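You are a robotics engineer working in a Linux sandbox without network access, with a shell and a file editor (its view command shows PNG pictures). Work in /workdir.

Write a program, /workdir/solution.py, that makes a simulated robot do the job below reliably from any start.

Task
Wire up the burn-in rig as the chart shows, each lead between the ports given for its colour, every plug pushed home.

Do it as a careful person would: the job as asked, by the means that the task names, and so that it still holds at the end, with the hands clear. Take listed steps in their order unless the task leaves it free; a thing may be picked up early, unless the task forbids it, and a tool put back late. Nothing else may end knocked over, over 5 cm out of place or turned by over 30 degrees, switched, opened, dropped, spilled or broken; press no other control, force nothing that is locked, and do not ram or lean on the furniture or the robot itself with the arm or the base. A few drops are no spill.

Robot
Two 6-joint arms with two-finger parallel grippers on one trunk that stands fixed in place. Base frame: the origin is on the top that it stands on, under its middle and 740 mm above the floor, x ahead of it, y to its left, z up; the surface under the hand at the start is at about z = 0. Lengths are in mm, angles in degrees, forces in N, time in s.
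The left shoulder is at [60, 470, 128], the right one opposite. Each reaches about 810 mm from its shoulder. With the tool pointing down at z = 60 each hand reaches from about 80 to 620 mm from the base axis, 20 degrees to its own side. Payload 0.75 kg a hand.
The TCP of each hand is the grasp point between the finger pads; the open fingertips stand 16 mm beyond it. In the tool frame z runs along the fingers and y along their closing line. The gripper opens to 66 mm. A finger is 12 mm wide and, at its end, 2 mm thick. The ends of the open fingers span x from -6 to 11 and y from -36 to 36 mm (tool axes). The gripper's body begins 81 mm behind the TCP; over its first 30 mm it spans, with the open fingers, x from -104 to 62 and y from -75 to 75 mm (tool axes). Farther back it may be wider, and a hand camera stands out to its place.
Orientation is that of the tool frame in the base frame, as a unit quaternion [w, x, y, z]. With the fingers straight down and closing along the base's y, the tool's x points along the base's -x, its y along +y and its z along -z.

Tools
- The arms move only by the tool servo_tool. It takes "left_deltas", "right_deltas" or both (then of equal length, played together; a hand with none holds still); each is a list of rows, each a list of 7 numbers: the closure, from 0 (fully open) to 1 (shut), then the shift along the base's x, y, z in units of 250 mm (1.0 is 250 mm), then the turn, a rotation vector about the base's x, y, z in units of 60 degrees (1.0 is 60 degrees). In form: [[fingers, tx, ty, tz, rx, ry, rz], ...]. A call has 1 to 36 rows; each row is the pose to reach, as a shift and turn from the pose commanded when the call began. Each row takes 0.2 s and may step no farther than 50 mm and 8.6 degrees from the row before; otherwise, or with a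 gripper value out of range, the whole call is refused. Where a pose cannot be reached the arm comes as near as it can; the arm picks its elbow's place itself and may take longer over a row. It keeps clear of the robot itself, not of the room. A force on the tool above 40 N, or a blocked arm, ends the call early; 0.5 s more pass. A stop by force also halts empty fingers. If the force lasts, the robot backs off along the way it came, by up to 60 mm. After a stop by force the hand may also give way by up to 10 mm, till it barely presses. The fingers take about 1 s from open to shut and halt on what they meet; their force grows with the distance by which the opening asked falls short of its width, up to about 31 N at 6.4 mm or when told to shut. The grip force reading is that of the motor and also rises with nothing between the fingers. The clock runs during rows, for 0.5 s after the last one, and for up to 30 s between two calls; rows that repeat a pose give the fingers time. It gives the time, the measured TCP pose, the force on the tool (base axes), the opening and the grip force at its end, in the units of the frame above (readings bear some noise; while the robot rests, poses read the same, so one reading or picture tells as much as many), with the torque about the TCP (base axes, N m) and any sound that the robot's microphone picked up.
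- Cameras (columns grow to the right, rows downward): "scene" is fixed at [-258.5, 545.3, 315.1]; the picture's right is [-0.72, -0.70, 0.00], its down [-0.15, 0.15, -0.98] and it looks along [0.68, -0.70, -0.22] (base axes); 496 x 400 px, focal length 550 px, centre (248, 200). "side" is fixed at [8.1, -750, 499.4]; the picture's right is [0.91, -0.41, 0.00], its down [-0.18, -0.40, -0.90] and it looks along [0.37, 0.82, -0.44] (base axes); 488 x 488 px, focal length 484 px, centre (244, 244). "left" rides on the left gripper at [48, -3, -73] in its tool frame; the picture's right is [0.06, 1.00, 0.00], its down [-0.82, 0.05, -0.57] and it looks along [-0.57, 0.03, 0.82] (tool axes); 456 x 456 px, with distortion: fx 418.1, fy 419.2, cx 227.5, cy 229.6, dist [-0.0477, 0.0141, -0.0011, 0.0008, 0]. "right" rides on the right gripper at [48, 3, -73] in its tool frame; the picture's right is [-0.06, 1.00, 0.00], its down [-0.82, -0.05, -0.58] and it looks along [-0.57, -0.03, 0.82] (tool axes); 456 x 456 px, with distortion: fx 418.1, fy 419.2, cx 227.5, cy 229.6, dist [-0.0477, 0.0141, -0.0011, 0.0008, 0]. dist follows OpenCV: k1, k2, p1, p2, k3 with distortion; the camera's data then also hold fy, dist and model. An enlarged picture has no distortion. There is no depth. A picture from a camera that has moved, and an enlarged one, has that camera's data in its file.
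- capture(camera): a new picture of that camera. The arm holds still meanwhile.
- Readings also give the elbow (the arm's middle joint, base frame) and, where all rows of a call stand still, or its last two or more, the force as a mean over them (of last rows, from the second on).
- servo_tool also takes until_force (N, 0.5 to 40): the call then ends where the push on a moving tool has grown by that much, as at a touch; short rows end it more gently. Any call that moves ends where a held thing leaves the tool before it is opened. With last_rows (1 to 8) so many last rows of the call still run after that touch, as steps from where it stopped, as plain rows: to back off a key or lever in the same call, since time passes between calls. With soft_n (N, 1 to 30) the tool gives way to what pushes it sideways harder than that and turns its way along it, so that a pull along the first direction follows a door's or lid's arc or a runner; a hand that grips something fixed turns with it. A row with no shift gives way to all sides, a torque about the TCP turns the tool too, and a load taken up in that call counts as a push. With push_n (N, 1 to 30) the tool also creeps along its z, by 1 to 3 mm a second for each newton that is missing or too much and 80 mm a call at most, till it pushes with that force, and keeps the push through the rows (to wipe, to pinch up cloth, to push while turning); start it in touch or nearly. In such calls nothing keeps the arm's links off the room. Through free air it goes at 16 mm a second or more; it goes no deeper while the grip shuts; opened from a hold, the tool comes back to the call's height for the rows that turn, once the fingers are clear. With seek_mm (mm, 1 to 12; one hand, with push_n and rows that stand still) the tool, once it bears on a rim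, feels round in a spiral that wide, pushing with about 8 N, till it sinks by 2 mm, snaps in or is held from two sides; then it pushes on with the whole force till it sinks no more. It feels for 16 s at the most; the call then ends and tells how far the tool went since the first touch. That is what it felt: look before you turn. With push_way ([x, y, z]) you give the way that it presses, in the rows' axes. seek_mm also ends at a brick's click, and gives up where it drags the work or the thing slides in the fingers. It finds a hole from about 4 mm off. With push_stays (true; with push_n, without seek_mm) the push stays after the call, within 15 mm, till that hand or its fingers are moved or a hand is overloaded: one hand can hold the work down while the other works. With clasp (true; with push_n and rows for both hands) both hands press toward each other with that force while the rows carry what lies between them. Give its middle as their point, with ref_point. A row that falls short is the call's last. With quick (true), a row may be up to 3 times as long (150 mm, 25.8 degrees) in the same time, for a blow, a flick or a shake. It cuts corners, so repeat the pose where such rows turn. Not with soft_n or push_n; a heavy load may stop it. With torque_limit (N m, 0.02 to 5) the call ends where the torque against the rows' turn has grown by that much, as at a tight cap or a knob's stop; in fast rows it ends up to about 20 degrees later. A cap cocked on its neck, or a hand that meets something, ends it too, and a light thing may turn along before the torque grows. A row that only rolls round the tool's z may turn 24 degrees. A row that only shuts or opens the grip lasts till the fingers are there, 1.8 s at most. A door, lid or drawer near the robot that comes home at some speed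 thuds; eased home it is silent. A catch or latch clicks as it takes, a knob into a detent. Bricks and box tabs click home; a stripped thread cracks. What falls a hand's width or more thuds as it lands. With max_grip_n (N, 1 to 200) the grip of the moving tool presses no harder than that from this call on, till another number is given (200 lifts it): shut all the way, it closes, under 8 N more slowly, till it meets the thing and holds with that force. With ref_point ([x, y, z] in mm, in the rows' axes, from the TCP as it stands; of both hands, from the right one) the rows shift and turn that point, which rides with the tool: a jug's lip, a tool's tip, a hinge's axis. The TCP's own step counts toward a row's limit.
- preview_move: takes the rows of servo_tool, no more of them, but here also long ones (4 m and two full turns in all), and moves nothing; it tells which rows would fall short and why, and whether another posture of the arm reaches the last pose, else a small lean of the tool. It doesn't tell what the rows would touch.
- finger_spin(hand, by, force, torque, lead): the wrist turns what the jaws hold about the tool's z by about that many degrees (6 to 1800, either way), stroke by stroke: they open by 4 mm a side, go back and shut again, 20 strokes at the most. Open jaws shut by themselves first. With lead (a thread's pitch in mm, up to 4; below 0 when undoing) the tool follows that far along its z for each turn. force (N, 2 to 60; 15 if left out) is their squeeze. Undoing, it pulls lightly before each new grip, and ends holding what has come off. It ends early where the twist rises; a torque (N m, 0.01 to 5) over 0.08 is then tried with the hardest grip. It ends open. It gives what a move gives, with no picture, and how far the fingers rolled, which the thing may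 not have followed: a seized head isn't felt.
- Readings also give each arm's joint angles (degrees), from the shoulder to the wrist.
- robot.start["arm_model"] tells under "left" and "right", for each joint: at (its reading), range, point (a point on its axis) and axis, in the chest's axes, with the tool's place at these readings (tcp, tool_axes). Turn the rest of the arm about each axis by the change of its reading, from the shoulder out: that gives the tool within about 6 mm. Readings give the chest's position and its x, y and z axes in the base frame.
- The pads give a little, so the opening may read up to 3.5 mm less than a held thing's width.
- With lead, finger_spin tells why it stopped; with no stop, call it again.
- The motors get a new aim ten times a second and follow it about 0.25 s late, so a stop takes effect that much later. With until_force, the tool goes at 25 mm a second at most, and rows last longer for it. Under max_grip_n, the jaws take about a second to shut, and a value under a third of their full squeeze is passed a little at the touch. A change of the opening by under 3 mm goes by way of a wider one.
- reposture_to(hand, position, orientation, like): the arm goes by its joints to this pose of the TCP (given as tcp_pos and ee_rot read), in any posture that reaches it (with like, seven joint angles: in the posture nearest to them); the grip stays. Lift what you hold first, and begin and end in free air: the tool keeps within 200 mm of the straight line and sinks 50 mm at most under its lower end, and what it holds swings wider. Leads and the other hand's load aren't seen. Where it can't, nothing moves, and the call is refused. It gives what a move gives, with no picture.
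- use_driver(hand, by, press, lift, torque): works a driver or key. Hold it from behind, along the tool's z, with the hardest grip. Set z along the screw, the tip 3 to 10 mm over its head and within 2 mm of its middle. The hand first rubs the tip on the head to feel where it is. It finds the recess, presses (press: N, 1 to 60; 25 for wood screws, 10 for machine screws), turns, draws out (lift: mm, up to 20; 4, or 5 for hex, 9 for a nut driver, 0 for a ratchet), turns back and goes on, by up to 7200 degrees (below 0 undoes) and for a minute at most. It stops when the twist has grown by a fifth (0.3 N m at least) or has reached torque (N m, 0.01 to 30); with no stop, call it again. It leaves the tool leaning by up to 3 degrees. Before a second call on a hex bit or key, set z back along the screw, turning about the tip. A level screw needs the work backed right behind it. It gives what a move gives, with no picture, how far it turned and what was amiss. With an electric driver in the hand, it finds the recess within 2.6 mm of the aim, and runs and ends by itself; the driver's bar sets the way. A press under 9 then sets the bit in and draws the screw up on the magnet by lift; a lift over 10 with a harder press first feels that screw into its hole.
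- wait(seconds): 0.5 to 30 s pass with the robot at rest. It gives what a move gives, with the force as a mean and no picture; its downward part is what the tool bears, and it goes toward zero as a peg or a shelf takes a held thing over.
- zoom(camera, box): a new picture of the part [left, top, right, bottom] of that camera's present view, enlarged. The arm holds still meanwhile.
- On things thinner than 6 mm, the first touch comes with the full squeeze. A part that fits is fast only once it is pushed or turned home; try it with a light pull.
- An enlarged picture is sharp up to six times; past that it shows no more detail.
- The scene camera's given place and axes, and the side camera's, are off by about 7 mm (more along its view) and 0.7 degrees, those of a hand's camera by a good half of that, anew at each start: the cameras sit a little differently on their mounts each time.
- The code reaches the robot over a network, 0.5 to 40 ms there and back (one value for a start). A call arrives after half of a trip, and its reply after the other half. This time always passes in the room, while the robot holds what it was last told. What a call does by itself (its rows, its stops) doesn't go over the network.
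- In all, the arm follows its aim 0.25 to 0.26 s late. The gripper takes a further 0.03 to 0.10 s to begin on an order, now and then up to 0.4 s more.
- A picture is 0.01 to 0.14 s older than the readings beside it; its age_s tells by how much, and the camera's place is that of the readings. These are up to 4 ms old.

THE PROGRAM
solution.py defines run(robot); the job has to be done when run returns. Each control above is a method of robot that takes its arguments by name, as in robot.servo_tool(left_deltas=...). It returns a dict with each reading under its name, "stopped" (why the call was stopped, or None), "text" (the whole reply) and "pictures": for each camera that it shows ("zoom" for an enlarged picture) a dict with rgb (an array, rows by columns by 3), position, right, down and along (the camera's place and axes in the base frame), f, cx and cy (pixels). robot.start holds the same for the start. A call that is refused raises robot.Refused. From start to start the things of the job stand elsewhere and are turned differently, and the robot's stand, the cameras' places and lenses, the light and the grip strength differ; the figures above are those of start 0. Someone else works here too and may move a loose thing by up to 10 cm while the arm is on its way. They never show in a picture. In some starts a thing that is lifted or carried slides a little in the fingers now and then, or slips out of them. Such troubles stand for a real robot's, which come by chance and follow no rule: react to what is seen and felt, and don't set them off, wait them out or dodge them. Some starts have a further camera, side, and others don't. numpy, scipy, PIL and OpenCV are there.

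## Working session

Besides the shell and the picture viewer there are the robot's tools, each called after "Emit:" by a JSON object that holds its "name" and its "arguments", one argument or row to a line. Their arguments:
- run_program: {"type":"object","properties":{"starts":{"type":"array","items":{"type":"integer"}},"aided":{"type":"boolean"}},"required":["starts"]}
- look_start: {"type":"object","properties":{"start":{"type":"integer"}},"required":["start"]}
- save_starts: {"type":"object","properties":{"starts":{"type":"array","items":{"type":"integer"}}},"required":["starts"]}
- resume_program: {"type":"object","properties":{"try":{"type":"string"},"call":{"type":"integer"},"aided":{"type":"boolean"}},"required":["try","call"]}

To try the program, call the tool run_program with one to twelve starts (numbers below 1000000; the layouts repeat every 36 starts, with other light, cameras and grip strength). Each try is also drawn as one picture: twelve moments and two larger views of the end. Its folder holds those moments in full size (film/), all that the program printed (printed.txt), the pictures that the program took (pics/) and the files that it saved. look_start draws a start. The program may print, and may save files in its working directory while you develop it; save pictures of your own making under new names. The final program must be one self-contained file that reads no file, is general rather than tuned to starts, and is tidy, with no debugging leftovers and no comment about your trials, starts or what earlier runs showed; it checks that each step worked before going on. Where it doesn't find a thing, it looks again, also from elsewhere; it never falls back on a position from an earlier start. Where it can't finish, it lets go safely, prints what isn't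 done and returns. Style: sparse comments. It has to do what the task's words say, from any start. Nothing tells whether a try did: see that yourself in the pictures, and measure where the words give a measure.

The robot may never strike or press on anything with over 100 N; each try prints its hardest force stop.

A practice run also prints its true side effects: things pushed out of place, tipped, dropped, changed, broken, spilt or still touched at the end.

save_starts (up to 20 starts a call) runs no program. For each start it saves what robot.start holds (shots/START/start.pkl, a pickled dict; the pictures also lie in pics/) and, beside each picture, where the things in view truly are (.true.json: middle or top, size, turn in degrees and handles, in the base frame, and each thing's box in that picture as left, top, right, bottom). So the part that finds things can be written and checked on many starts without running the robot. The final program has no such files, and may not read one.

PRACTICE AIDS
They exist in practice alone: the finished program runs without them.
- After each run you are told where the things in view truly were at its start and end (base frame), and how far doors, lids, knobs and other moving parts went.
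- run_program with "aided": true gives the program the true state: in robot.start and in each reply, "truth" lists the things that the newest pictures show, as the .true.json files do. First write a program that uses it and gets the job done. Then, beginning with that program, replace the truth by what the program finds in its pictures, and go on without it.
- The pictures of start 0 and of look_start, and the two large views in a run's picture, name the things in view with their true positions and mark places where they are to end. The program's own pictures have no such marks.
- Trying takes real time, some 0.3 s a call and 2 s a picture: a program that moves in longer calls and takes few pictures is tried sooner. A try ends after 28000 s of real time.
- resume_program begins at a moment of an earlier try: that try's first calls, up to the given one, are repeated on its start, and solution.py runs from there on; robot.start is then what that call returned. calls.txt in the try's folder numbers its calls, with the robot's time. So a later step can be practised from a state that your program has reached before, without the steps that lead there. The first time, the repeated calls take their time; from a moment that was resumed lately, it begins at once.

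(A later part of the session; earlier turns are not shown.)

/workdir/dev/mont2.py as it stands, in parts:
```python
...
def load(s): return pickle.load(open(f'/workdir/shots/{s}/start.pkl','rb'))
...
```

Emit:
{"name": "run_program", "arguments": {
  "starts": [0,1,7,17],
  "aided": true
}}

```text
start 0: the program ran to its end; ended at 224 s after 298 calls; force stops 0; side effects: none; picture: runs/005_start0/film.png
truly, at the start (base frame, mm): black lead middle [270.0, 74.0, 2.0]; black plug middle [379.0, 124.0, 6.0], turned -76.0 degrees; black plug middle [390.0, 79.0, 6.0], turned -76.0 degrees; red lead middle [244.0, -205.0, 2.0]; red plug middle [340.0, -131.0, 5.0], turned -64.0 degrees; red plug middle [361.0, -172.0, 5.0], turned -64.0 degrees; yellow lead middle [280.0, 270.0, 2.0]; yellow plug middle [389.0, 222.0, 5.0], turned -125.0 degrees; yellow plug middle [363.0, 184.0, 5.0], turned -125.0 degrees; blue lead middle [238.0, -278.0, 2.0]; blue plug middle [345.0, -222.0, 5.0], turned -74.0 degrees; blue plug middle [358.0, -266.0, 5.0], turned -74.0 degrees; green lead middle [276.0, -64.0, 2.0]; green plug middle [377.0, 5.0, 5.0], turned -67.0 degrees; green plug middle [395.0, -38.0, 5.0], turned -67.0 degrees; white lead middle [311.0, -340.0, 2.0]
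truly, at the end (base frame, mm): black lead middle [270.0, 74.0, 2.0]; black plug middle [379.0, 124.0, 6.0], turned -76.0 degrees; black plug middle [390.0, 79.0, 6.0], turned -76.0 degrees; red lead middle [244.0, -205.0, 2.0]; red plug middle [340.0, -131.0, 5.0], turned -64.0 degrees; red plug middle [361.0, -172.0, 5.0], turned -64.0 degrees; yellow lead middle [280.0, 270.0, 2.0]; yellow plug middle [389.0, 222.0, 5.0], turned -125.0 degrees; yellow plug middle [363.0, 184.0, 5.0], turned -125.0 degrees; blue lead middle [238.0, -278.0, 2.0]; blue plug middle [345.0, -222.0, 5.0], turned -74.0 degrees; blue plug middle [358.0, -266.0, 5.0], turned -74.0 degrees; green lead middle [276.0, -64.0, 2.0]; green plug middle [377.0, 5.0, 5.0], turned -67.0 degrees; green plug middle [395.0, -38.0, 5.0], turned -67.0 degrees; white lead middle [311.0, -340.0, 2.0]

start 1: the program ran to its end; ended at 151 s after 172 calls; force stops 0; side effects: none; picture: runs/005_start1/film.png
truly, at the start (base frame, mm): black lead middle [249.0, 37.0, 2.0]; black plug middle [361.0, 80.0, 6.0], turned -80.0 degrees; black plug middle [370.0, 35.0, 6.0], turned -80.0 degrees; red lead middle [227.0, -164.0, 2.0]; red plug middle [324.0, -108.0, 5.0], turned -57.0 degrees; red plug middle [350.0, -146.0, 5.0], turned -57.0 degrees; yellow lead middle [181.0, 158.0, 2.0]; yellow plug middle [299.0, 172.0, 5.0], turned -94.0 degrees; yellow plug middle [296.0, 126.0, 5.0], turned -94.0 degrees; blue lead middle [199.0, -233.0, 2.0]; blue plug middle [319.0, -229.0, 5.0], turned -99.0 degrees; blue plug middle [313.0, -274.0, 5.0], turned -99.0 degrees; green lead middle [226.0, -38.0, 2.0]; green plug middle [342.0, 1.0, 5.0], turned -82.0 degrees; green plug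 middle [348.0, -44.0, 5.0], turned -82.0 degrees; white lead middle [123.0, -248.0, 3.0]
truly, at the end (base frame, mm): black lead middle [249.0, 37.0, 2.0]; black plug middle [361.0, 80.0, 6.0], turned -80.0 degrees; black plug middle [370.0, 35.0, 6.0], turned -80.0 degrees; red lead middle [227.0, -164.0, 2.0]; red plug middle [324.0, -108.0, 5.0], turned -57.0 degrees; red plug middle [350.0, -146.0, 5.0], turned -57.0 degrees; yellow lead middle [181.0, 158.0, 2.0]; yellow plug middle [299.0, 172.0, 5.0], turned -94.0 degrees; yellow plug middle [296.0, 126.0, 5.0], turned -94.0 degrees; blue lead middle [199.0, -233.0, 2.0]; blue plug middle [319.0, -229.0, 5.0], turned -99.0 degrees; blue plug middle [313.0, -274.0, 5.0], turned -99.0 degrees; green lead middle [226.0, -38.0, 2.0]; green plug middle [342.0, 1.0, 5.0], turned -82.0 degrees; green plug middle [348.0, -44.0, 5.0], turned -82.0 degrees; white lead middle [123.0, -248.0, 3.0]

start 7: the program ran to its end; ended at 158 s after 172 calls; force stops 0; side effects: none; picture: runs/005_start7/film.png
truly, at the start (base frame, mm): black lead middle [288.0, 64.0, 3.0]; black plug middle [406.0, 88.0, 6.0], turned -89.0 degrees; black plug middle [407.0, 42.0, 6.0], turned -89.0 degrees; red lead middle [228.0, -221.0, 2.0]; red plug middle [346.0, -192.0, 5.0], turned -87.0 degrees; red plug middle [348.0, -238.0, 5.0], turned -87.0 degrees; yellow lead middle [218.0, 39.0, 2.0]; yellow plug middle [331.0, 76.0, 5.0], turned -83.0 degrees; yellow plug middle [337.0, 30.0, 5.0], turned -83.0 degrees; blue lead middle [314.0, -315.0, 2.0]; blue plug middle [432.0, -292.0, 5.0], turned -90.0 degrees; blue plug middle [433.0, -338.0, 5.0], turned -90.0 degrees; green lead middle [291.0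, -93.0, 2.0]; green plug middle [409.0, -62.0, 5.0], turned -86.0 degrees; green plug middle [412.0, -108.0, 5.0], turned -86.0 degrees; white lead middle [309.0, -433.0, 2.0]
truly, at the end (base frame, mm): black lead middle [288.0, 64.0, 3.0]; black plug middle [406.0, 88.0, 6.0], turned -89.0 degrees; black plug middle [407.0, 42.0, 6.0], turned -89.0 degrees; red lead middle [228.0, -221.0, 2.0]; red plug middle [346.0, -192.0, 5.0], turned -87.0 degrees; red plug middle [348.0, -238.0, 5.0], turned -87.0 degrees; yellow lead middle [218.0, 39.0, 2.0]; yellow plug middle [331.0, 76.0, 5.0], turned -83.0 degrees; yellow plug middle [337.0, 30.0, 5.0], turned -83.0 degrees; blue lead middle [314.0, -315.0, 2.0]; blue plug middle [432.0, -292.0, 5.0], turned -90.0 degrees; blue plug middle [433.0, -338.0, 5.0], turned -90.0 degrees; green lead middle [291.0, -93.0, 2.0]; green plug middle [409.0, -62.0, 5.0], turned -86.0 degrees; green plug middle [412.0, -108.0, 5.0], turned -86.0 degrees; white lead middle [309.0, -433.0, 2.0]

start 17: the program ran to its end; ended at 155 s after 172 calls; force stops 0; side effects: none; picture: runs/005_start17/film.png
truly, at the start (base frame, mm): black lead middle [294.0, 119.0, 2.0]; black plug middle [411.0, 147.0, 6.0], turned -87.0 degrees; black plug middle [413.0, 101.0, 6.0], turned -87.0 degrees; red lead middle [269.0, -78.0, 2.0]; red plug middle [389.0, -93.0, 5.0], turned -108.0 degrees; red plug middle [375.0, -137.0, 5.0], turned -108.0 degrees; yellow lead middle [309.0, 216.0, 2.0]; yellow plug middle [426.0, 236.0, 5.0], turned -91.0 degrees; yellow plug middle [426.0, 190.0, 5.0], turned -91.0 degrees; blue lead middle [268.0, -186.0, 2.0]; blue plug middle [385.0, -217.0, 5.0], turned -116.0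 degrees; blue plug middle [365.0, -259.0, 5.0], turned -116.0 degrees; green lead middle [268.0, 10.0, 2.0]; green plug middle [388.0, -9.0, 5.0], turned -109.0 degrees; green plug middle [373.0, -52.0, 5.0], turned -109.0 degrees; white lead middle [289.0, -396.0, 2.0]
truly, at the end (base frame, mm): black lead middle [294.0, 119.0, 2.0]; black plug middle [411.0, 147.0, 6.0], turned -87.0 degrees; black plug middle [413.0, 101.0, 6.0], turned -87.0 degrees; red lead middle [269.0, -78.0, 2.0]; red plug middle [389.0, -93.0, 5.0], turned -108.0 degrees; red plug middle [375.0, -137.0, 5.0], turned -108.0 degrees; yellow lead middle [309.0, 216.0, 2.0]; yellow plug middle [426.0, 236.0, 5.0], turned -91.0 degrees; yellow plug middle [426.0, 190.0, 5.0], turned -91.0 degrees; blue lead middle [268.0, -186.0, 2.0]; blue plug middle [385.0, -217.0, 5.0], turned -116.0 degrees; blue plug middle [365.0, -259.0, 5.0], turned -116.0 degrees; green lead middle [268.0, 10.0, 2.0]; green plug middle [388.0, -9.0, 5.0], turned -109.0 degrees; green plug middle [373.0, -52.0, 5.0], turned -109.0 degrees; white lead middle [289.0, -396.0, 2.0]
```

```bash
cd /workdir; ls runs
```

```text
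003_start0
004_start0
004_start1
005_start0
005_start1
005_start17
005_start7
```

```bash
cd /workdir/dev; cat > vis.py <<'E'
import numpy as np, cv2
def mont(ims, cols, size, f, labels=None, flip=True):
    T=[]
    for i,im in enumerate(ims):
        if im.ndim==2: im=np.dstack([im]*3)
        im=np.clip(im,0,255).astype(np.uint8)
        if flip: im=im[::-1,::-1]
        im=np.ascontiguousarray(im[:,:,::-1])
        if size:
            sz=size if isinstance(size,tuple) else (size,size)
            im=cv2.resize(im,sz,interpolation=cv2.INTER_AREA if sz[1]<im.shape[0] else cv2.INTER_CUBIC)
        cv2.putText(im,str(labels[i] if labels is not None else i),(2,12),0,0.45,(0,255,255),1);T.append(im)
    while len(T)%cols: T.append(T[0]*0)
    cv2.imwrite('/workdir/v/'+f+'.png',np.vstack([np.hstack(T[i:i+cols]) for i in range(0,len(T),cols)]))
E
python3 -c "
import pickle,vis
L,R,S=pickle.load(open('../runs/005_start0/log.pkl','rb'))
P=[l for l in L+R if 'pic' in l]
for i,l in enumerate(P):
    if i<30 or 58<i<106: print(i,l['cp'].round(),end='; ')
nl=sum('pic' in l for l in L)
idx=[12,11,9,7,nl+16,nl+14,nl+12,nl+17,nl-4,nl-3,nl-2,len(P)-3]
vis.mont([P[i]['pic']['rgb'] for i in idx],4,456,'a',idx)
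print([l['r']['left_finger_gap'] for l in P[nl-5:nl]])
"
```

```text
0 [340. 190. 180.]; 1 [400. 190. 130.]; 2 [400. 150. 130.]; 3 [400. 110. 130.]; 4 [400.  70. 130.]; 5 [400.  30. 130.]; 6 [420. -45.  60.]; 7 [420. -10.  60.]; 8 [420.  30.  60.]; 9 [420.  70.  60.]; 10 [420. 110.  60.]; 11 [420. 150.  60.]; 12 [420. 190.  60.]; 13 [450. 190.  80.]; 14 [450. 150.  80.]; 15 [450. 110.  80.]; 16 [450.  70.  80.]; 17 [450.  30.  80.]; 18 [370. -45.  70.]; 19 [370. -10.  70.]; 20 [370.  30.  70.]; 21 [370.  70.  70.]; 22 [370. 110.  70.]; 23 [370. 150.  70.]; 24 [370. 190.  70.]; 25 [348. -22.  80.]; 26 [347. 106.  73.]; 27 [281.  84. 112.]; 28 [289.  16.  72.]; 29 [303.  77.  67.]; 59 [364.  99. 115.]; 60 [354. -19. 108.]; 61 [330. 110. 100.]; 62 [330. 110. 100.]; 63 [330. 110. 100.]; 64 [330. 110. 100.]; 65 [330. 110. 100.]; 66 [ 340. -340.  180.]; 67 [ 400. -340.  130.]; 68 [ 400. -300.  130.]; 69 [ 400. -260.  130.]; 70 [ 400. -220.  130.]; 71 [ 400. -180.  130.]; 72 [ 400. -140.  130.]; 73 [ 400. -100.  130.]; 74 [400. -60. 130.]; 75 [400. -20. 130.]; 76 [420.  20.  60.]; 77 [420. -20.  60.]; 78 [420. -60.  60.]; 79 [ 420. -100.   60.]; 80 [ 420. -140.   60.]; 81 [ 420. -180.   60.]; 82 [ 420. -220.   60.]; 83 [ 420. -260.   60.]; 84 [ 420. -300.   60.]; 85 [ 420. -340.   60.]; 86 [ 450. -340.   80.]; 87 [ 450. -300.   80.]; 88 [ 450. -260.   80.]; 89 [ 450. -220.   80.]; 90 [ 450. -180.   80.]; 91 [ 450. -140.   80.]; 92 [ 450. -100.   80.]; 93 [450. -60.  80.]; 94 [450. -20.  80.]; 95 [370.  20.  70.]; 96 [370. -20.  70.]; 97 [370. -60.  70.]; 98 [ 370. -100.   70.]; 99 [ 370. -140.   70.]; 100 [ 370. -180.   70.]; 101 [ 370. -220.   70.]; 102 [ 370. -260.   70.]; 103 [ 370. -300.   70.]; 104 [ 370. -340.   70.]; 105 [ 289. -311.   85.]; [46.0, 26.0, 13.0, 0.0, 66.0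]
```

View /workdir/v/a.png

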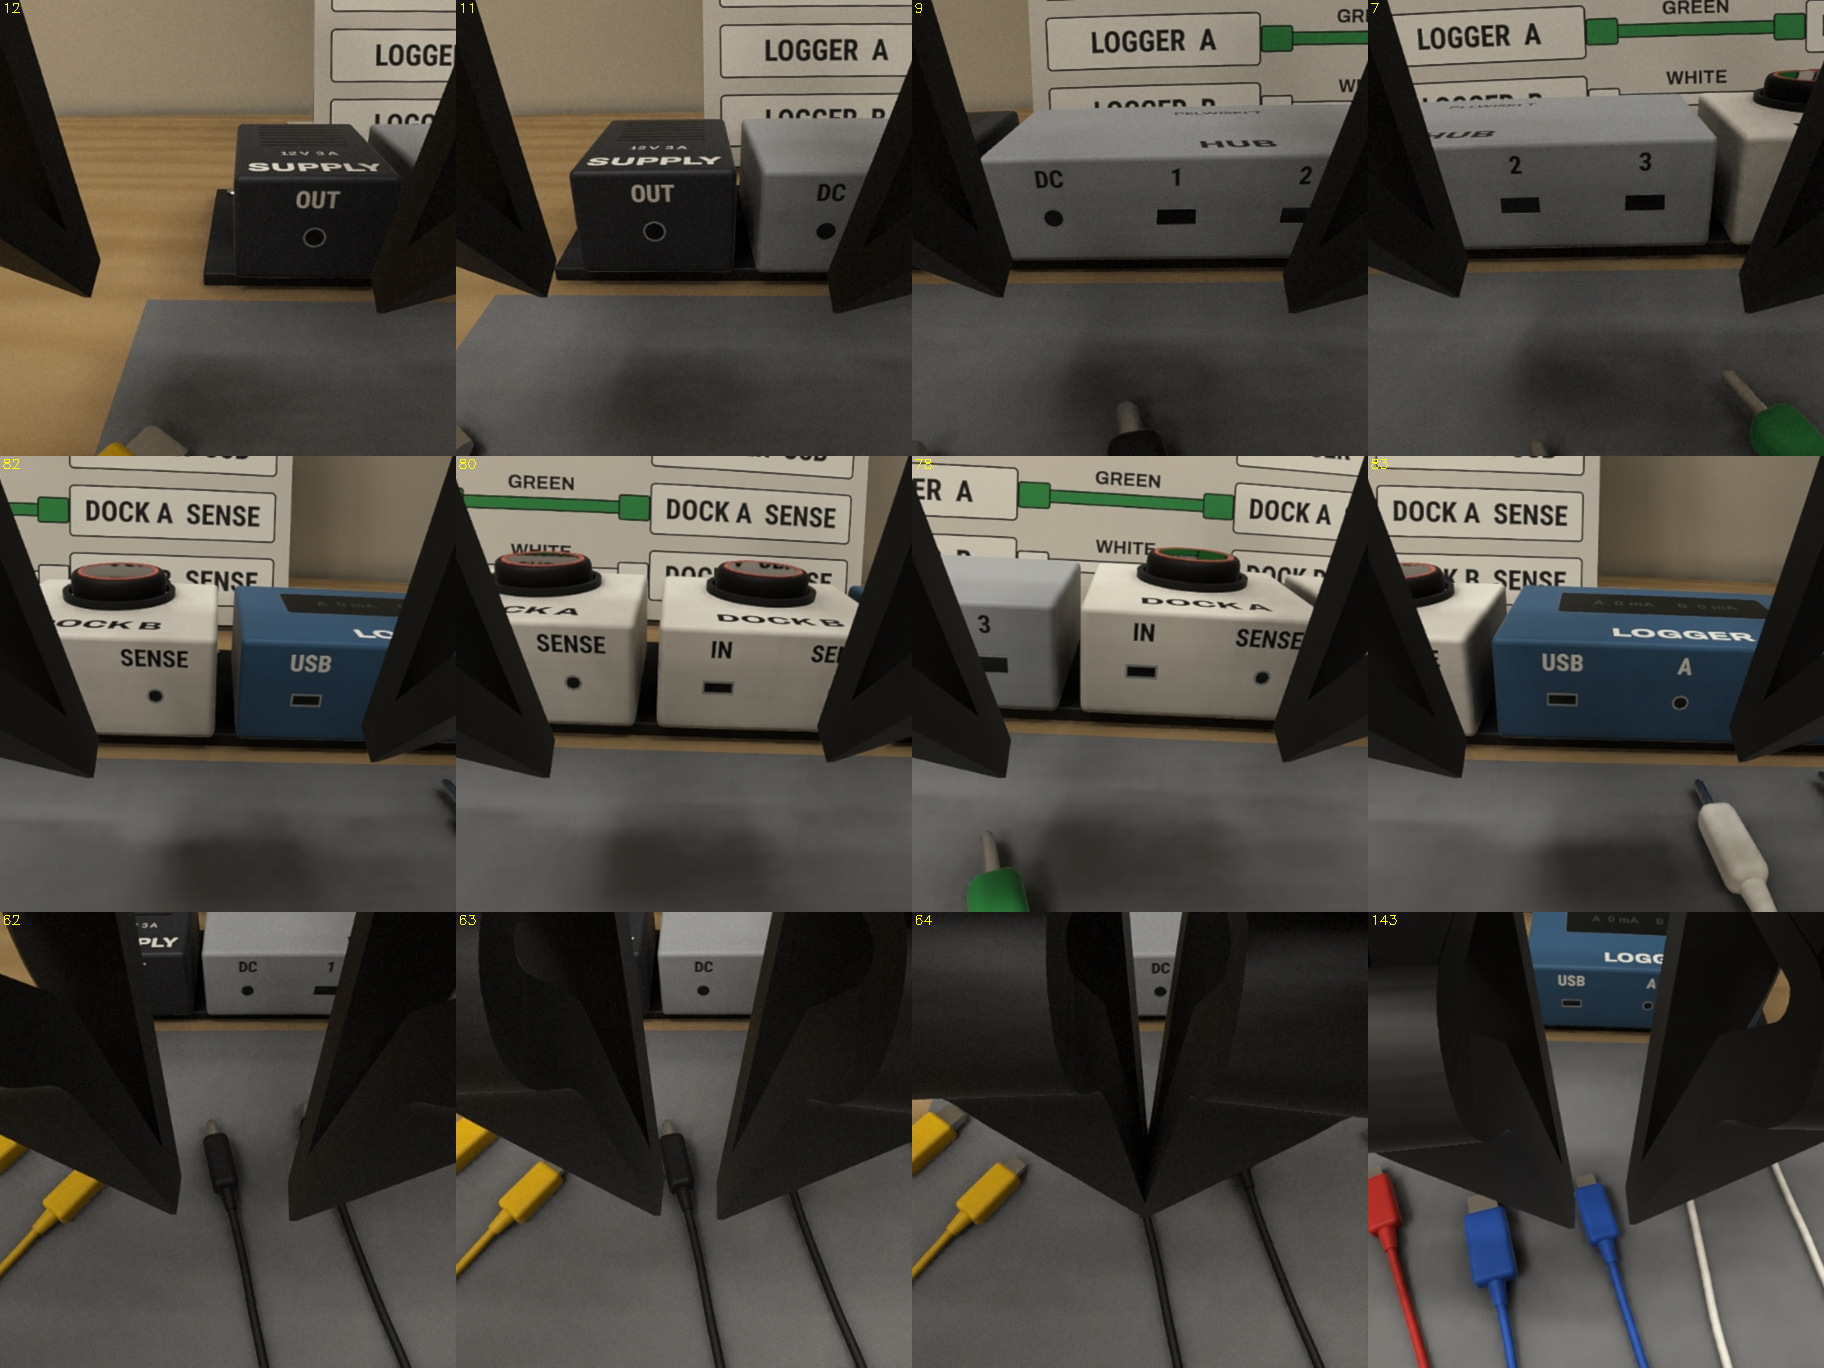

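```bash
cd /workdir/dev; cat > cam.py <<'E'
import numpy as np, cv2
from kin import rot, rvec, Rot
class View:
    def __init__(s, pic):
        s.rgb = pic['rgb']; s.f = np.array([pic['f'], pic.get('fy', pic['f'])]); s.c = np.array([pic['cx'], pic['cy']])-0.5
        s.dist = np.array(pic.get('dist', np.zeros(5)), float)
        s.p = np.array(pic['position'], float)
        s.R = Rot.from_matrix(np.array([pic['right'], pic['down'], pic['along']]).T).as_matrix()
        s.p0, s.R0 = s.p.copy(), s.R.copy()
    def px(s, P, p=None, R=None):
        c = (np.asarray(P, float) - (s.p if p is None else p)) @ (s.R if R is None else R)
        z = np.maximum(c[..., 2], 1); x, y = c[..., 0] / z, c[..., 1] / z
        k1, k2, p1, p2, _ = s.dist; r = x*x + y*y; g = 1 + k1*r + k2*r*r
        return np.stack([x*g + 2*p1*x*y + p2*(r + 2*x*x), y*g + p1*(r + 2*y*y) + 2*p2*x*y], -1) * s.f + s.c
    def ray(s, uv):
        K = np.array([[s.f[0], 0, s.c[0]], [0, s.f[1], s.c[1]], [0, 0, 1]])
        n = cv2.undistortPoints(np.asarray(uv, float).reshape(-1, 1, 2), K, s.dist)[:, 0]
        return (np.c_[n, np.ones(len(n))] @ s.R.T).reshape(np.shape(uv)[:-1] + (3,))
    def sample(s, P, img=None):
        uv = s.px(P).astype(np.float32)
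        return cv2.remap(s.rgb if img is None else img, uv[..., 0], uv[..., 1], cv2.INTER_LINEAR)
E
cat > ba0.py <<'E'
import pickle,numpy as np,vis
from cam import *
from scipy.optimize import least_squares
np.set_printoptions(linewidth=200,suppress=True)
L,R,S=pickle.load(open('../runs/005_start0/log.pkl','rb'))
P=[l for l in L+R if 'pic' in l]
obs={12:{'p0':(314,237),'l0':(318,200),'t0':(314,167)},11:{'p0':(198,231),'l0':(196,193),'p1':(370,231),'l1':(375,192),'t0':(198,160)},
9:{'p1':(141,218),'l1':(137,179),'p2':(264,216),'l2':(264,177),'l3':(393,175),'t1':(326,143)},
7:{'p3':(152,205),'l3':(147,165),'p4':(277,202),'l4':(277,162),'t1':(91,134)},
78:{'l4':(72,168),'p5':(229,215),'l5':(231,177),'p6':(349,221),'l6':(358,184),'t2':(294,148)},
80:{'p6':(117,226),'l6':(115,188),'p7':(262,231),'l7':(265,194),'t3':(324,164)},
82:{'p8':(155,239),'l8':(154,202),'p9':(305,244),'l9':(310,207)},
83:{'p9':(194,243),'l9':(194,207),'p10':(312,247),'l10':(316,210),'t4':(315,178)}}
V={i:View(P[i]['pic']) for i in obs}
for X in (490,):
  for i,o in obs.items():
    v=V[i]
    out=[]
    for k,uv in o.items():
        r=v.ray(455-np.array(uv,float)); out.append((k,(v.p+r*(X-v.p[0])/r[0]).round(1)[1:].tolist()))
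    print(i,out)
# triangulate
names=sorted({k for o in obs.values() for k in o})
for k in names:
    I=[i for i in obs if k in obs[i]]
    if len(I)>1:
        A=0;b=0
        for i in I:
            r=V[i].ray(455-np.array(obs[i][k],float));r/=np.linalg.norm(r);M=np.eye(3)-np.outer(r,r);A=A+M;b=b+M@V[i].p
        print(k,I,np.linalg.solve(A,b).round(1))
E
python3 ba0.py
```

```text
12 [('p0', [160.1, 16.5]), ('l0', [160.1, 32.5]), ('t0', [163.0, 45.7])]
11 [('p0', [166.7, 15.2]), ('l0', [167.0, 31.6]), ('p1', [97.9, 17.1]), ('l1', [98.5, 33.7]), ('t0', [165.8, 44.9])]
9 [('p1', [111.5, 14.9]), ('l1', [111.5, 31.6]), ('p2', [62.0, 16.6]), ('l2', [62.6, 32.9]), ('l3', [14.1, 34.4]), ('t1', [40.4, 46.3])]
7 [('p3', [27.3, 15.8]), ('l3', [27.7, 32.4]), ('p4', [-22.1, 17.5]), ('l4', [-21.4, 33.6]), ('t1', [47.6, 44.4])]
78 [('l4', [-6.9, 33.1]), ('p5', [-66.5, 12.5]), ('l5', [-67.2, 28.6]), ('p6', [-116.2, 8.9]), ('l6', [-117.8, 25.1]), ('t2', [-91.0, 39.9])]
80 [('p6', [-101.9, 14.5]), ('l6', [-103.1, 30.7]), ('p7', [-160.4, 10.3]), ('l7', [-161.1, 26.6]), ('t3', [-183.6, 38.4])]
82 [('p8', [-195.8, 13.2]), ('l8', [-196.9, 29.4]), ('p9', [-257.6, 8.4]), ('l9', [-258.5, 25.1])]
83 [('p9', [-251.4, 12.2]), ('l9', [-252.2, 28.2]), ('p10', [-300.7, 8.3]), ('l10', [-301.0, 25.2]), ('t4', [-299.6, 38.8])]
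l0 [12, 11] [468.1 164.1  40.9]
l1 [11, 9] [468.6 105.4  40.6]
l3 [9, 7] [468.   22.   40.8]
l4 [7, 78] [455.  -18.9  44.7]
l6 [78, 80] [ 466.5 -108.4   36.8]
l9 [82, 83] [ 469.7 -253.1   35.6]
p0 [12, 11] [468.9 163.9  26.6]
p1 [11, 9] [467.8 105.1  26.8]
p6 [78, 80] [ 467.  -107.2   22.8]
p9 [82, 83] [ 469.8 -252.3   21.4]
t0 [12, 11] [480.  164.6  48.5]
t1 [9, 7] [477.6  42.7  48.5]
```

```bash
cd /workdir/dev; cat >> ba0.py <<'E'
ids=list(obs)
Y0=np.array([164,105,63,22,-19,-67,-107,-160,-200,-252,-294.])
def unpack(x):
    M={}
    for k in range(11): M[f'p{k}']=np.array([468,x[k],20]);M[f'l{k}']=np.array([468,x[k],x[11]])
    for k in range(5): M[f't{k}']=np.array([x[12],x[13+k],x[18+k]])
    C={i:(V[i].p0+x[23+6*j:26+6*j],rot(x[26+6*j:29+6*j])@V[i].R0) for j,i in enumerate(ids)}
    return M,C
def res(x):
    M,C=unpack(x);r=[]
    for i,o in obs.items():
        for k,uv in o.items(): r+=list(V[i].px(M[k],*C[i])-(455-np.array(uv)))
    d=x[23:].reshape(-1,6)
    for g in (d[:4],d[4:]): r+=list(((g-g.mean(0))/[2,2,2,1,1,1]).ravel())+list(g.mean(0)/[10,10,10,4,4,4])
    r+=list((x[18:23]-x[18:23].mean())/.5)
    return np.array(r)
x=least_squares(res,np.r_[Y0,34,479,164,42,-87,-180,-294,[42]*5,np.zeros(48)]).x
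print(x[:23].round(1),np.diff(x[:11]).round(1));print(x[23:].reshape(-1,6).round(1),np.abs(res(x)).max())
M,C=unpack(x)
T=[]
for i in ids:
    v=V[i];v.p,v.R=C[i];yc=round(v.p[1]/10)*10
    Y,Z=np.meshgrid(yc+60-np.arange(720)/6,50-np.arange(300)/6)
    im=v.sample(np.dstack([0*Y+468,Y,Z])).copy()
    for k in range(0,720,60): im[-8:,k]=255
    for k in range(0,300,60): im[k,:8]=255
    T.append(im.astype(float)*1.4)
vis.mont(T,2,0,'a',[round(V[i].p[1]/10)*10+60 for i in ids],flip=False)
pickle.dump((M,C),open('ba0.pkl','wb'))
E
python3 ba0.py | tail -10
```

```text
t1 [9, 7] [477.6  42.7  48.5]
[ 166.9  108.3   66.5   24.7  -17.1  -69.4 -111.9 -162.  -203.7 -256.2 -297.9   34.   478.6  167.    45.1  -90.9 -183.2 -298.5   41.9   42.    42.    42.    41.9] [-58.6 -41.8 -41.7 -41.8 -52.3 -42.5 -50.1 -41.7 -52.5 -41.7]
[[-0.2  4.6 -6.6  1.1  0.1 -1.3]
 [ 0.4  4.3 -7.1  1.2 -0.  -1.1]
 [-0.   4.7 -6.7  1.2 -0.1 -1.2]
 [ 0.4  4.6 -6.5  1.2  0.  -1.2]
 [ 0.  -4.5 -3.1 -3.4  0.   1.7]
 [-0.1 -4.7 -3.2 -3.3 -0.1  1.6]
 [ 0.1 -4.5 -3.6 -3.3 -0.1  1.8]
 [-0.1 -4.4 -3.6 -3.  -0.1  1.9]] 0.8149886244366066
```

View /workdir/v/a.png

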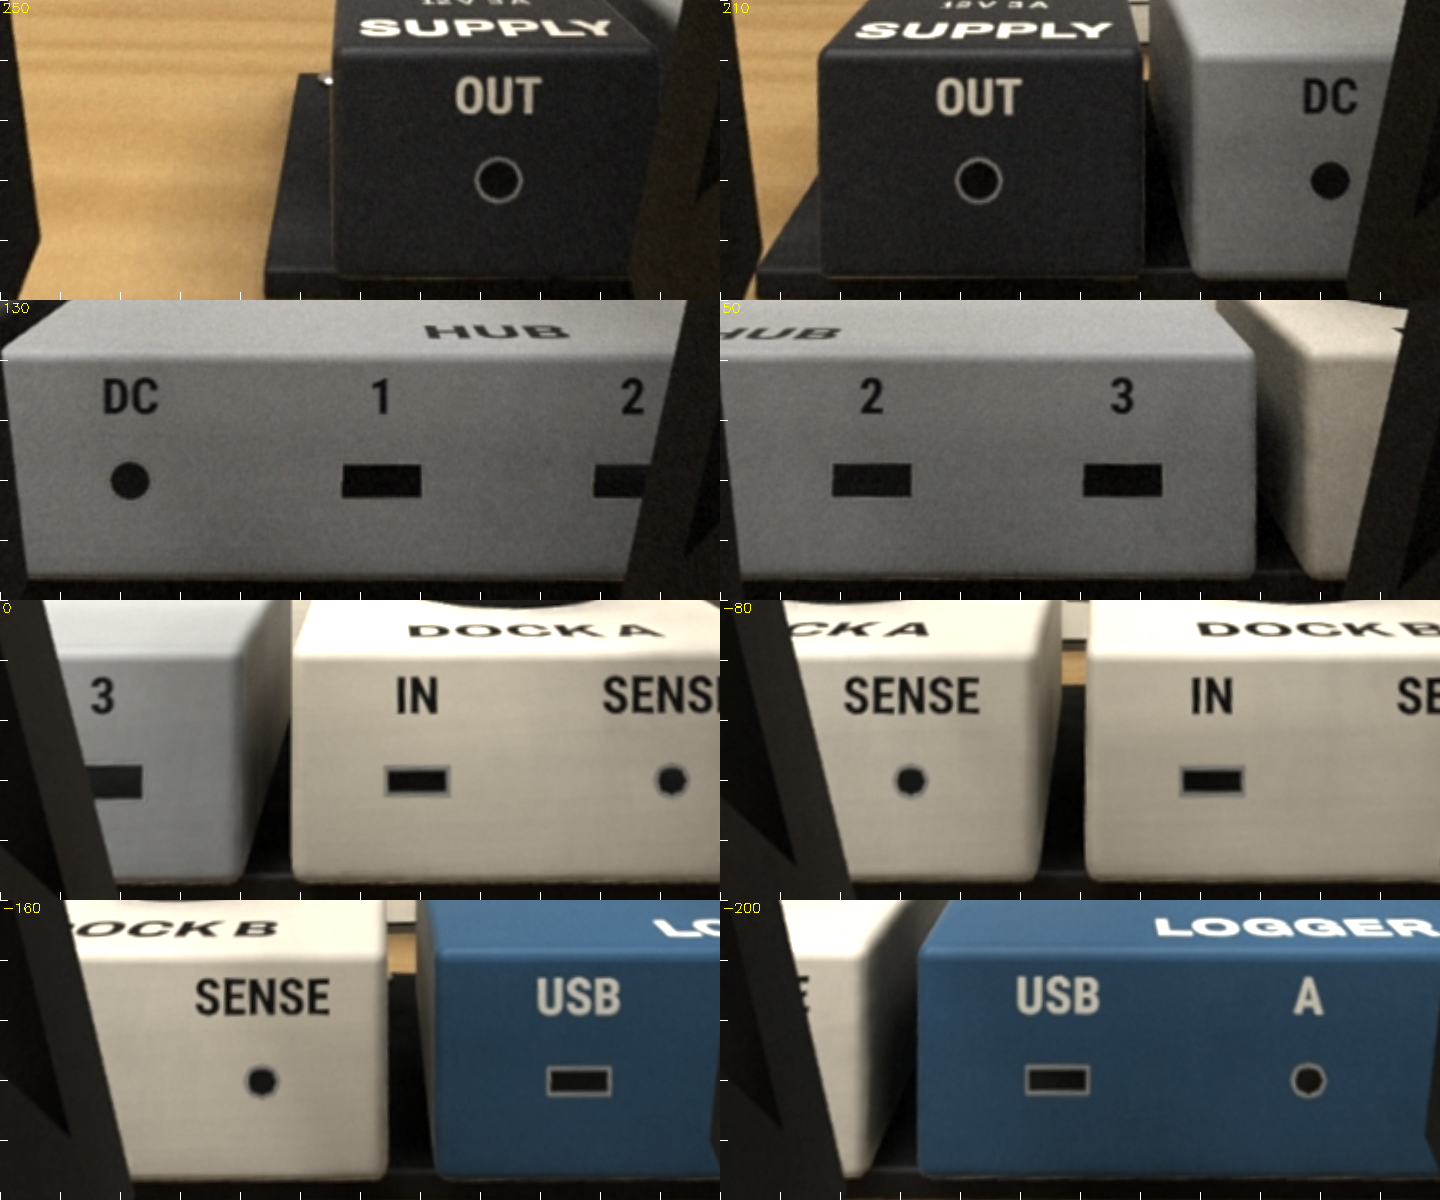

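```bash
cd /workdir/dev; cat > rig.py <<'E'
import numpy as np, cv2
from cam import *
from scipy.optimize import least_squares
HOLES = dict(dc=(6.3, 6.3), a=(13.0, 5.3), c=(9.4, 3.7), jack=(4.4, 4.4))
BOXES = {  # face grey, ink grey
 'SUPPLY': (30, 140), 'HUB': (90, 15), 'DOCK A': (135, 15), 'DOCK B': (135, 15), 'LOGGER': (40, 140)}
PORTS = [('SUPPLY','OUT',253,'dc',14.3),('HUB','DC',194,'dc',9.2),('HUB','1',152,'a',2.8),('HUB','2',110,'a',3.9),('HUB','3',68,'a',3.9),
 ('DOCK A','IN',15,'c',6.9),('DOCK A','SENSE',-27,'jack',22.6),('DOCK B','IN',-77,'c',6.9),('DOCK B','SENSE',-119,'jack',22.6),
 ('LOGGER','USB',-172,'c',14),('LOGGER','A',-214,'jack',5),('LOGGER','B',-256,'jack',4.2)]
TOPS = [('SUPPLY',10.6,253,45,8),('HUB',10.6,131,26,8),('DOCK A',10.6,-6,45,8),('DOCK B',10.6,-98,45,8),('LOGGER',10.6,-214,50,8)]
S=12
def lettering(text,w,h):
    im=np.zeros((200,130*len(text)+60),np.uint8)
    cv2.putText(im,text,(30,150),cv2.FONT_HERSHEY_SIMPLEX,5,255,24)
    x,y,a,b=cv2.boundingRect(im)
    return im[y:y+b,x:x+a].astype(np.float32)/255
class Mark:
    def __init__(s,name,P,down,size,art,ground,margin):
        s.name,s.P,s.down,s.size=name,np.array(P,float),np.array(down,float),np.array(size,float)
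        s.art,s.ground,s.margin=art.astype(np.float32),ground,margin
        s.right=np.array([0,-1.,0])
    def template(s,k,blur):
        # k: px per mm along right, down
        n=2*np.ceil((s.size/2+s.margin)*k).astype(int)+1
        sc=s.size*k*4/s.art.shape[::-1]
        a=cv2.GaussianBlur(s.art,(0,0),max(.3,.4/sc[0]),sigmaY=max(.3,.4/sc[1]))
        t=(n*4-1)/2-sc*(np.array(s.art.shape[::-1])-1)/2
        a=cv2.warpAffine(a,np.array([[sc[0],0,t[0]],[0,sc[1],t[1]]]),tuple(n*4),borderValue=s.ground)
        return cv2.GaussianBlur(cv2.resize(a,tuple(n),interpolation=cv2.INTER_AREA),(0,0),blur)
    def find(s,v,reach,hidden=None):
        c=v.px(s.P)
        if (s.P-v.p)@v.R[:,2]<40 or c.min()<0 or c.max()>455: return None
        k=np.linalg.norm(v.px([s.P+s.right,s.P+s.down])-c,axis=1)
        if (k*s.size).min()<2.5: return None
        T=s.template(k,0.9)
        n=np.array(T.shape[::-1])//2+reach
        a,b=np.meshgrid(np.arange(-n[0],n[0]+1)/k[0],np.arange(-n[1],n[1]+1)/k[1])
        im=v.sample(s.P+a[...,None]*s.right+b[...,None]*s.down,v.grey)
        r=cv2.matchTemplate(im,T,cv2.TM_CCOEFF_NORMED)
        j,i=np.unravel_index(r.argmax(),r.shape)
        if min(i,j)==0 or max(i,j)==2*reach: return None
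        sub=lambda a,b,c:0.5*(a-c)/min(a-2*b+c,-1e-6)
        d=(np.array([i+sub(*r[j,i-1:i+2]),j+sub(*r[j-1:j+2,i])])-reach)/k
        Q=s.P+d[0]*s.right+d[1]*s.down
        h=s.size/2+s.margin
        cs=v.px([Q+x*h[0]*s.right+y*h[1]*s.down for x in(-1,1) for y in(-1,1)])
        if cs.min()<0 or cs.max()>455: return None
        if hidden is not None and hidden[cs[:,1].astype(int),cs[:,0].astype(int)].any(): return None
        return v.px(Q),r[j,i]
def socket(kind,ground):
    w,h=HOLES[kind];x,y=np.meshgrid(np.linspace(-w/2-.6,w/2+.6,160),np.linspace(-h/2-.6,h/2+.6,160))
    d=np.hypot(x,y)-w/2 if w==h else np.maximum(abs(x)-w/2,abs(y)-h/2)
    return np.where(d<0,12,np.where(d<=.6001,95,ground))
def marks():
    M=[]
    for box,text,y,kind,w in PORTS:
        g,ink=BOXES[box]
        M.append(Mark(f'{box} {text}',[0,y,20],[0,0,-1],np.add(HOLES[kind],1.2),socket(kind,g),g,2.5))
        M.append(Mark(f'{box} {text} label',[0,y,34],[0,0,-1],(w,6.1),g+(ink-g)*lettering(text,w,6),g,2))
    for t,x,y,w,h in TOPS:
        g,ink=BOXES[t]
        M.append(Mark(t,[x,y,42],[-1,0,0],(w,h),g+(ink-g)*lettering(t,w,h),g,2.5))
    return M
def greyof(v): v.grey=cv2.GaussianBlur(v.rgb[...,:2].mean(2).astype(np.float32),(0,0),0.6)
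E
cat > t1.py <<'E'
import pickle,numpy as np,vis
from rig import *
np.set_printoptions(linewidth=200,suppress=True)
L,R,S=pickle.load(open('../runs/005_start0/log.pkl','rb'))
P=[l for l in L+R if 'pic' in l]
M=marks()
def loc(i):
    v=View(P[i]['pic']);greyof(v)
    d=[0,4.5,-6.7,1.2,0,-1.2] if i<66 else [0,-4.5,-3.3,-3.3,0,1.7]
    v.p=v.p0+d[:3]-[468,-85,0];v.R=rot(d[3:])@v.R0
    for reach in (18,5,3):
        F=[(m,m.find(v,reach)) for m in M];F=[(m,f) for m,f in F if f and f[1]>.6]
        p,Rm=v.p,v.R
        f=lambda x:np.r_[np.concatenate([(v.px(m.P,p+x[:3],rot(x[3:])@Rm)-f[0]) for m,f in F]),x/[20,20,20,5,5,5]]
        s=least_squares(f,np.zeros(6),loss='cauchy');v.p,v.R=p+s.x[:3],rot(s.x[3:])@Rm
    print(i,[(m.name,round(float(f[1]),2)) for m,f in F],s.fun[:-6].round(1))
    return v
T=[]
for i in (2,4,74,72,71,69,68,84):
    v=loc(i);yc=round(v.p[1]/10)*10
    Y,X=np.meshgrid(yc+90-np.arange(720)/4,90-np.arange(400)/4)
    im=v.sample(np.dstack([X,Y,0*X+42])).copy()
    for k in range(0,720,40): im[-8:,k]=255
    for k in range(0,400,40): im[k,:8]=255
    T.append((im*1.4,yc+90))
vis.mont([t[0] for t in T],2,0,'a',[t[1] for t in T],flip=False)
E
python3 t1.py
```

```text
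2 [('SUPPLY OUT', 0.81), ('SUPPLY OUT label', 0.92), ('HUB DC', 0.99), ('HUB DC label', 0.95), ('SUPPLY', 0.88)] [-0.2 -0.1 -0.6 -0.3 -0.  -0.   0.2 -0.1  0.6  0.8]
4 [('HUB DC', 0.99), ('HUB DC label', 0.95), ('HUB 1', 0.99), ('HUB 1 label', 0.97), ('HUB 2', 0.99), ('HUB 2 label', 0.94), ('HUB', 0.93)] [-0.1  0.1  0.1 -0.1  0.1 -0.  -0.8 -0.   0.  -0.  -0.1 -0.4  0.6  0.7]
74 [('HUB 3', 0.99), ('HUB 3 label', 0.96), ('DOCK A IN', 0.99), ('DOCK A IN label', 0.94), ('DOCK A SENSE', 0.99), ('DOCK A SENSE label', 0.92), ('DOCK A', 0.68)] [ 0.2  0.1  0.   0.  -0.8  0.  -0.4 -0.2 -0.2  0.   0.4 -0.3  1.4  0.4]
72 [('DOCK A SENSE', 0.99), ('DOCK A SENSE label', 0.96), ('DOCK B IN', 0.99), ('DOCK B IN label', 0.92), ('DOCK B SENSE', 0.99), ('DOCK B SENSE label', 0.92), ('DOCK B', 0.66)] [ 0.   0.1  0.1 -0.  -0.2 -0.  -0.5 -0.2 -0.   0.   0.  -0.4  0.8  0.6]
71 [('DOCK B IN', 0.99), ('DOCK B IN label', 0.94), ('DOCK B SENSE', 0.99), ('DOCK B SENSE label', 0.95), ('LOGGER USB', 0.7), ('LOGGER USB label', 0.95), ('DOCK B', 0.64)] [-0.2 -0.1 -0.1 -0.1 -0.2  0.  -0.1 -0.1  0.2  0.  -0.1 -0.2  1.3  0.8]
69 [('DOCK B SENSE', 0.8), ('LOGGER USB', 0.87), ('LOGGER USB label', 0.96), ('LOGGER A', 0.92), ('LOGGER A label', 0.98), ('LOGGER B', 0.84), ('LOGGER B label', 0.97), ('LOGGER', 0.88)] [ 0.2  0.  -0.6  0.1 -0.2 -0.3 -0.1  0.   0.  -0.1 -0.1 -0.1  0.1 -0.2  0.9  0.7]
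68 [('LOGGER USB', 0.86), ('LOGGER USB label', 0.96), ('LOGGER A', 0.87), ('LOGGER A label', 0.98), ('LOGGER B', 0.83), ('LOGGER B label', 0.98), ('LOGGER', 0.9)] [-0.  -0.  -0.1 -0.1 -0.1 -0.  -0.2 -0.1  0.2 -0.  -0.1 -0.2  0.3  0.7]
84 [('LOGGER USB label', 0.79), ('LOGGER A', 0.97), ('LOGGER A label', 0.97), ('LOGGER B', 0.87), ('LOGGER B label', 0.98), ('LOGGER', 0.86)] [-0.1 -0.  -0.1 -0.  -0.1  0.2 -0.   0.1 -0.1 -0.3  0.7 -0.1]
```

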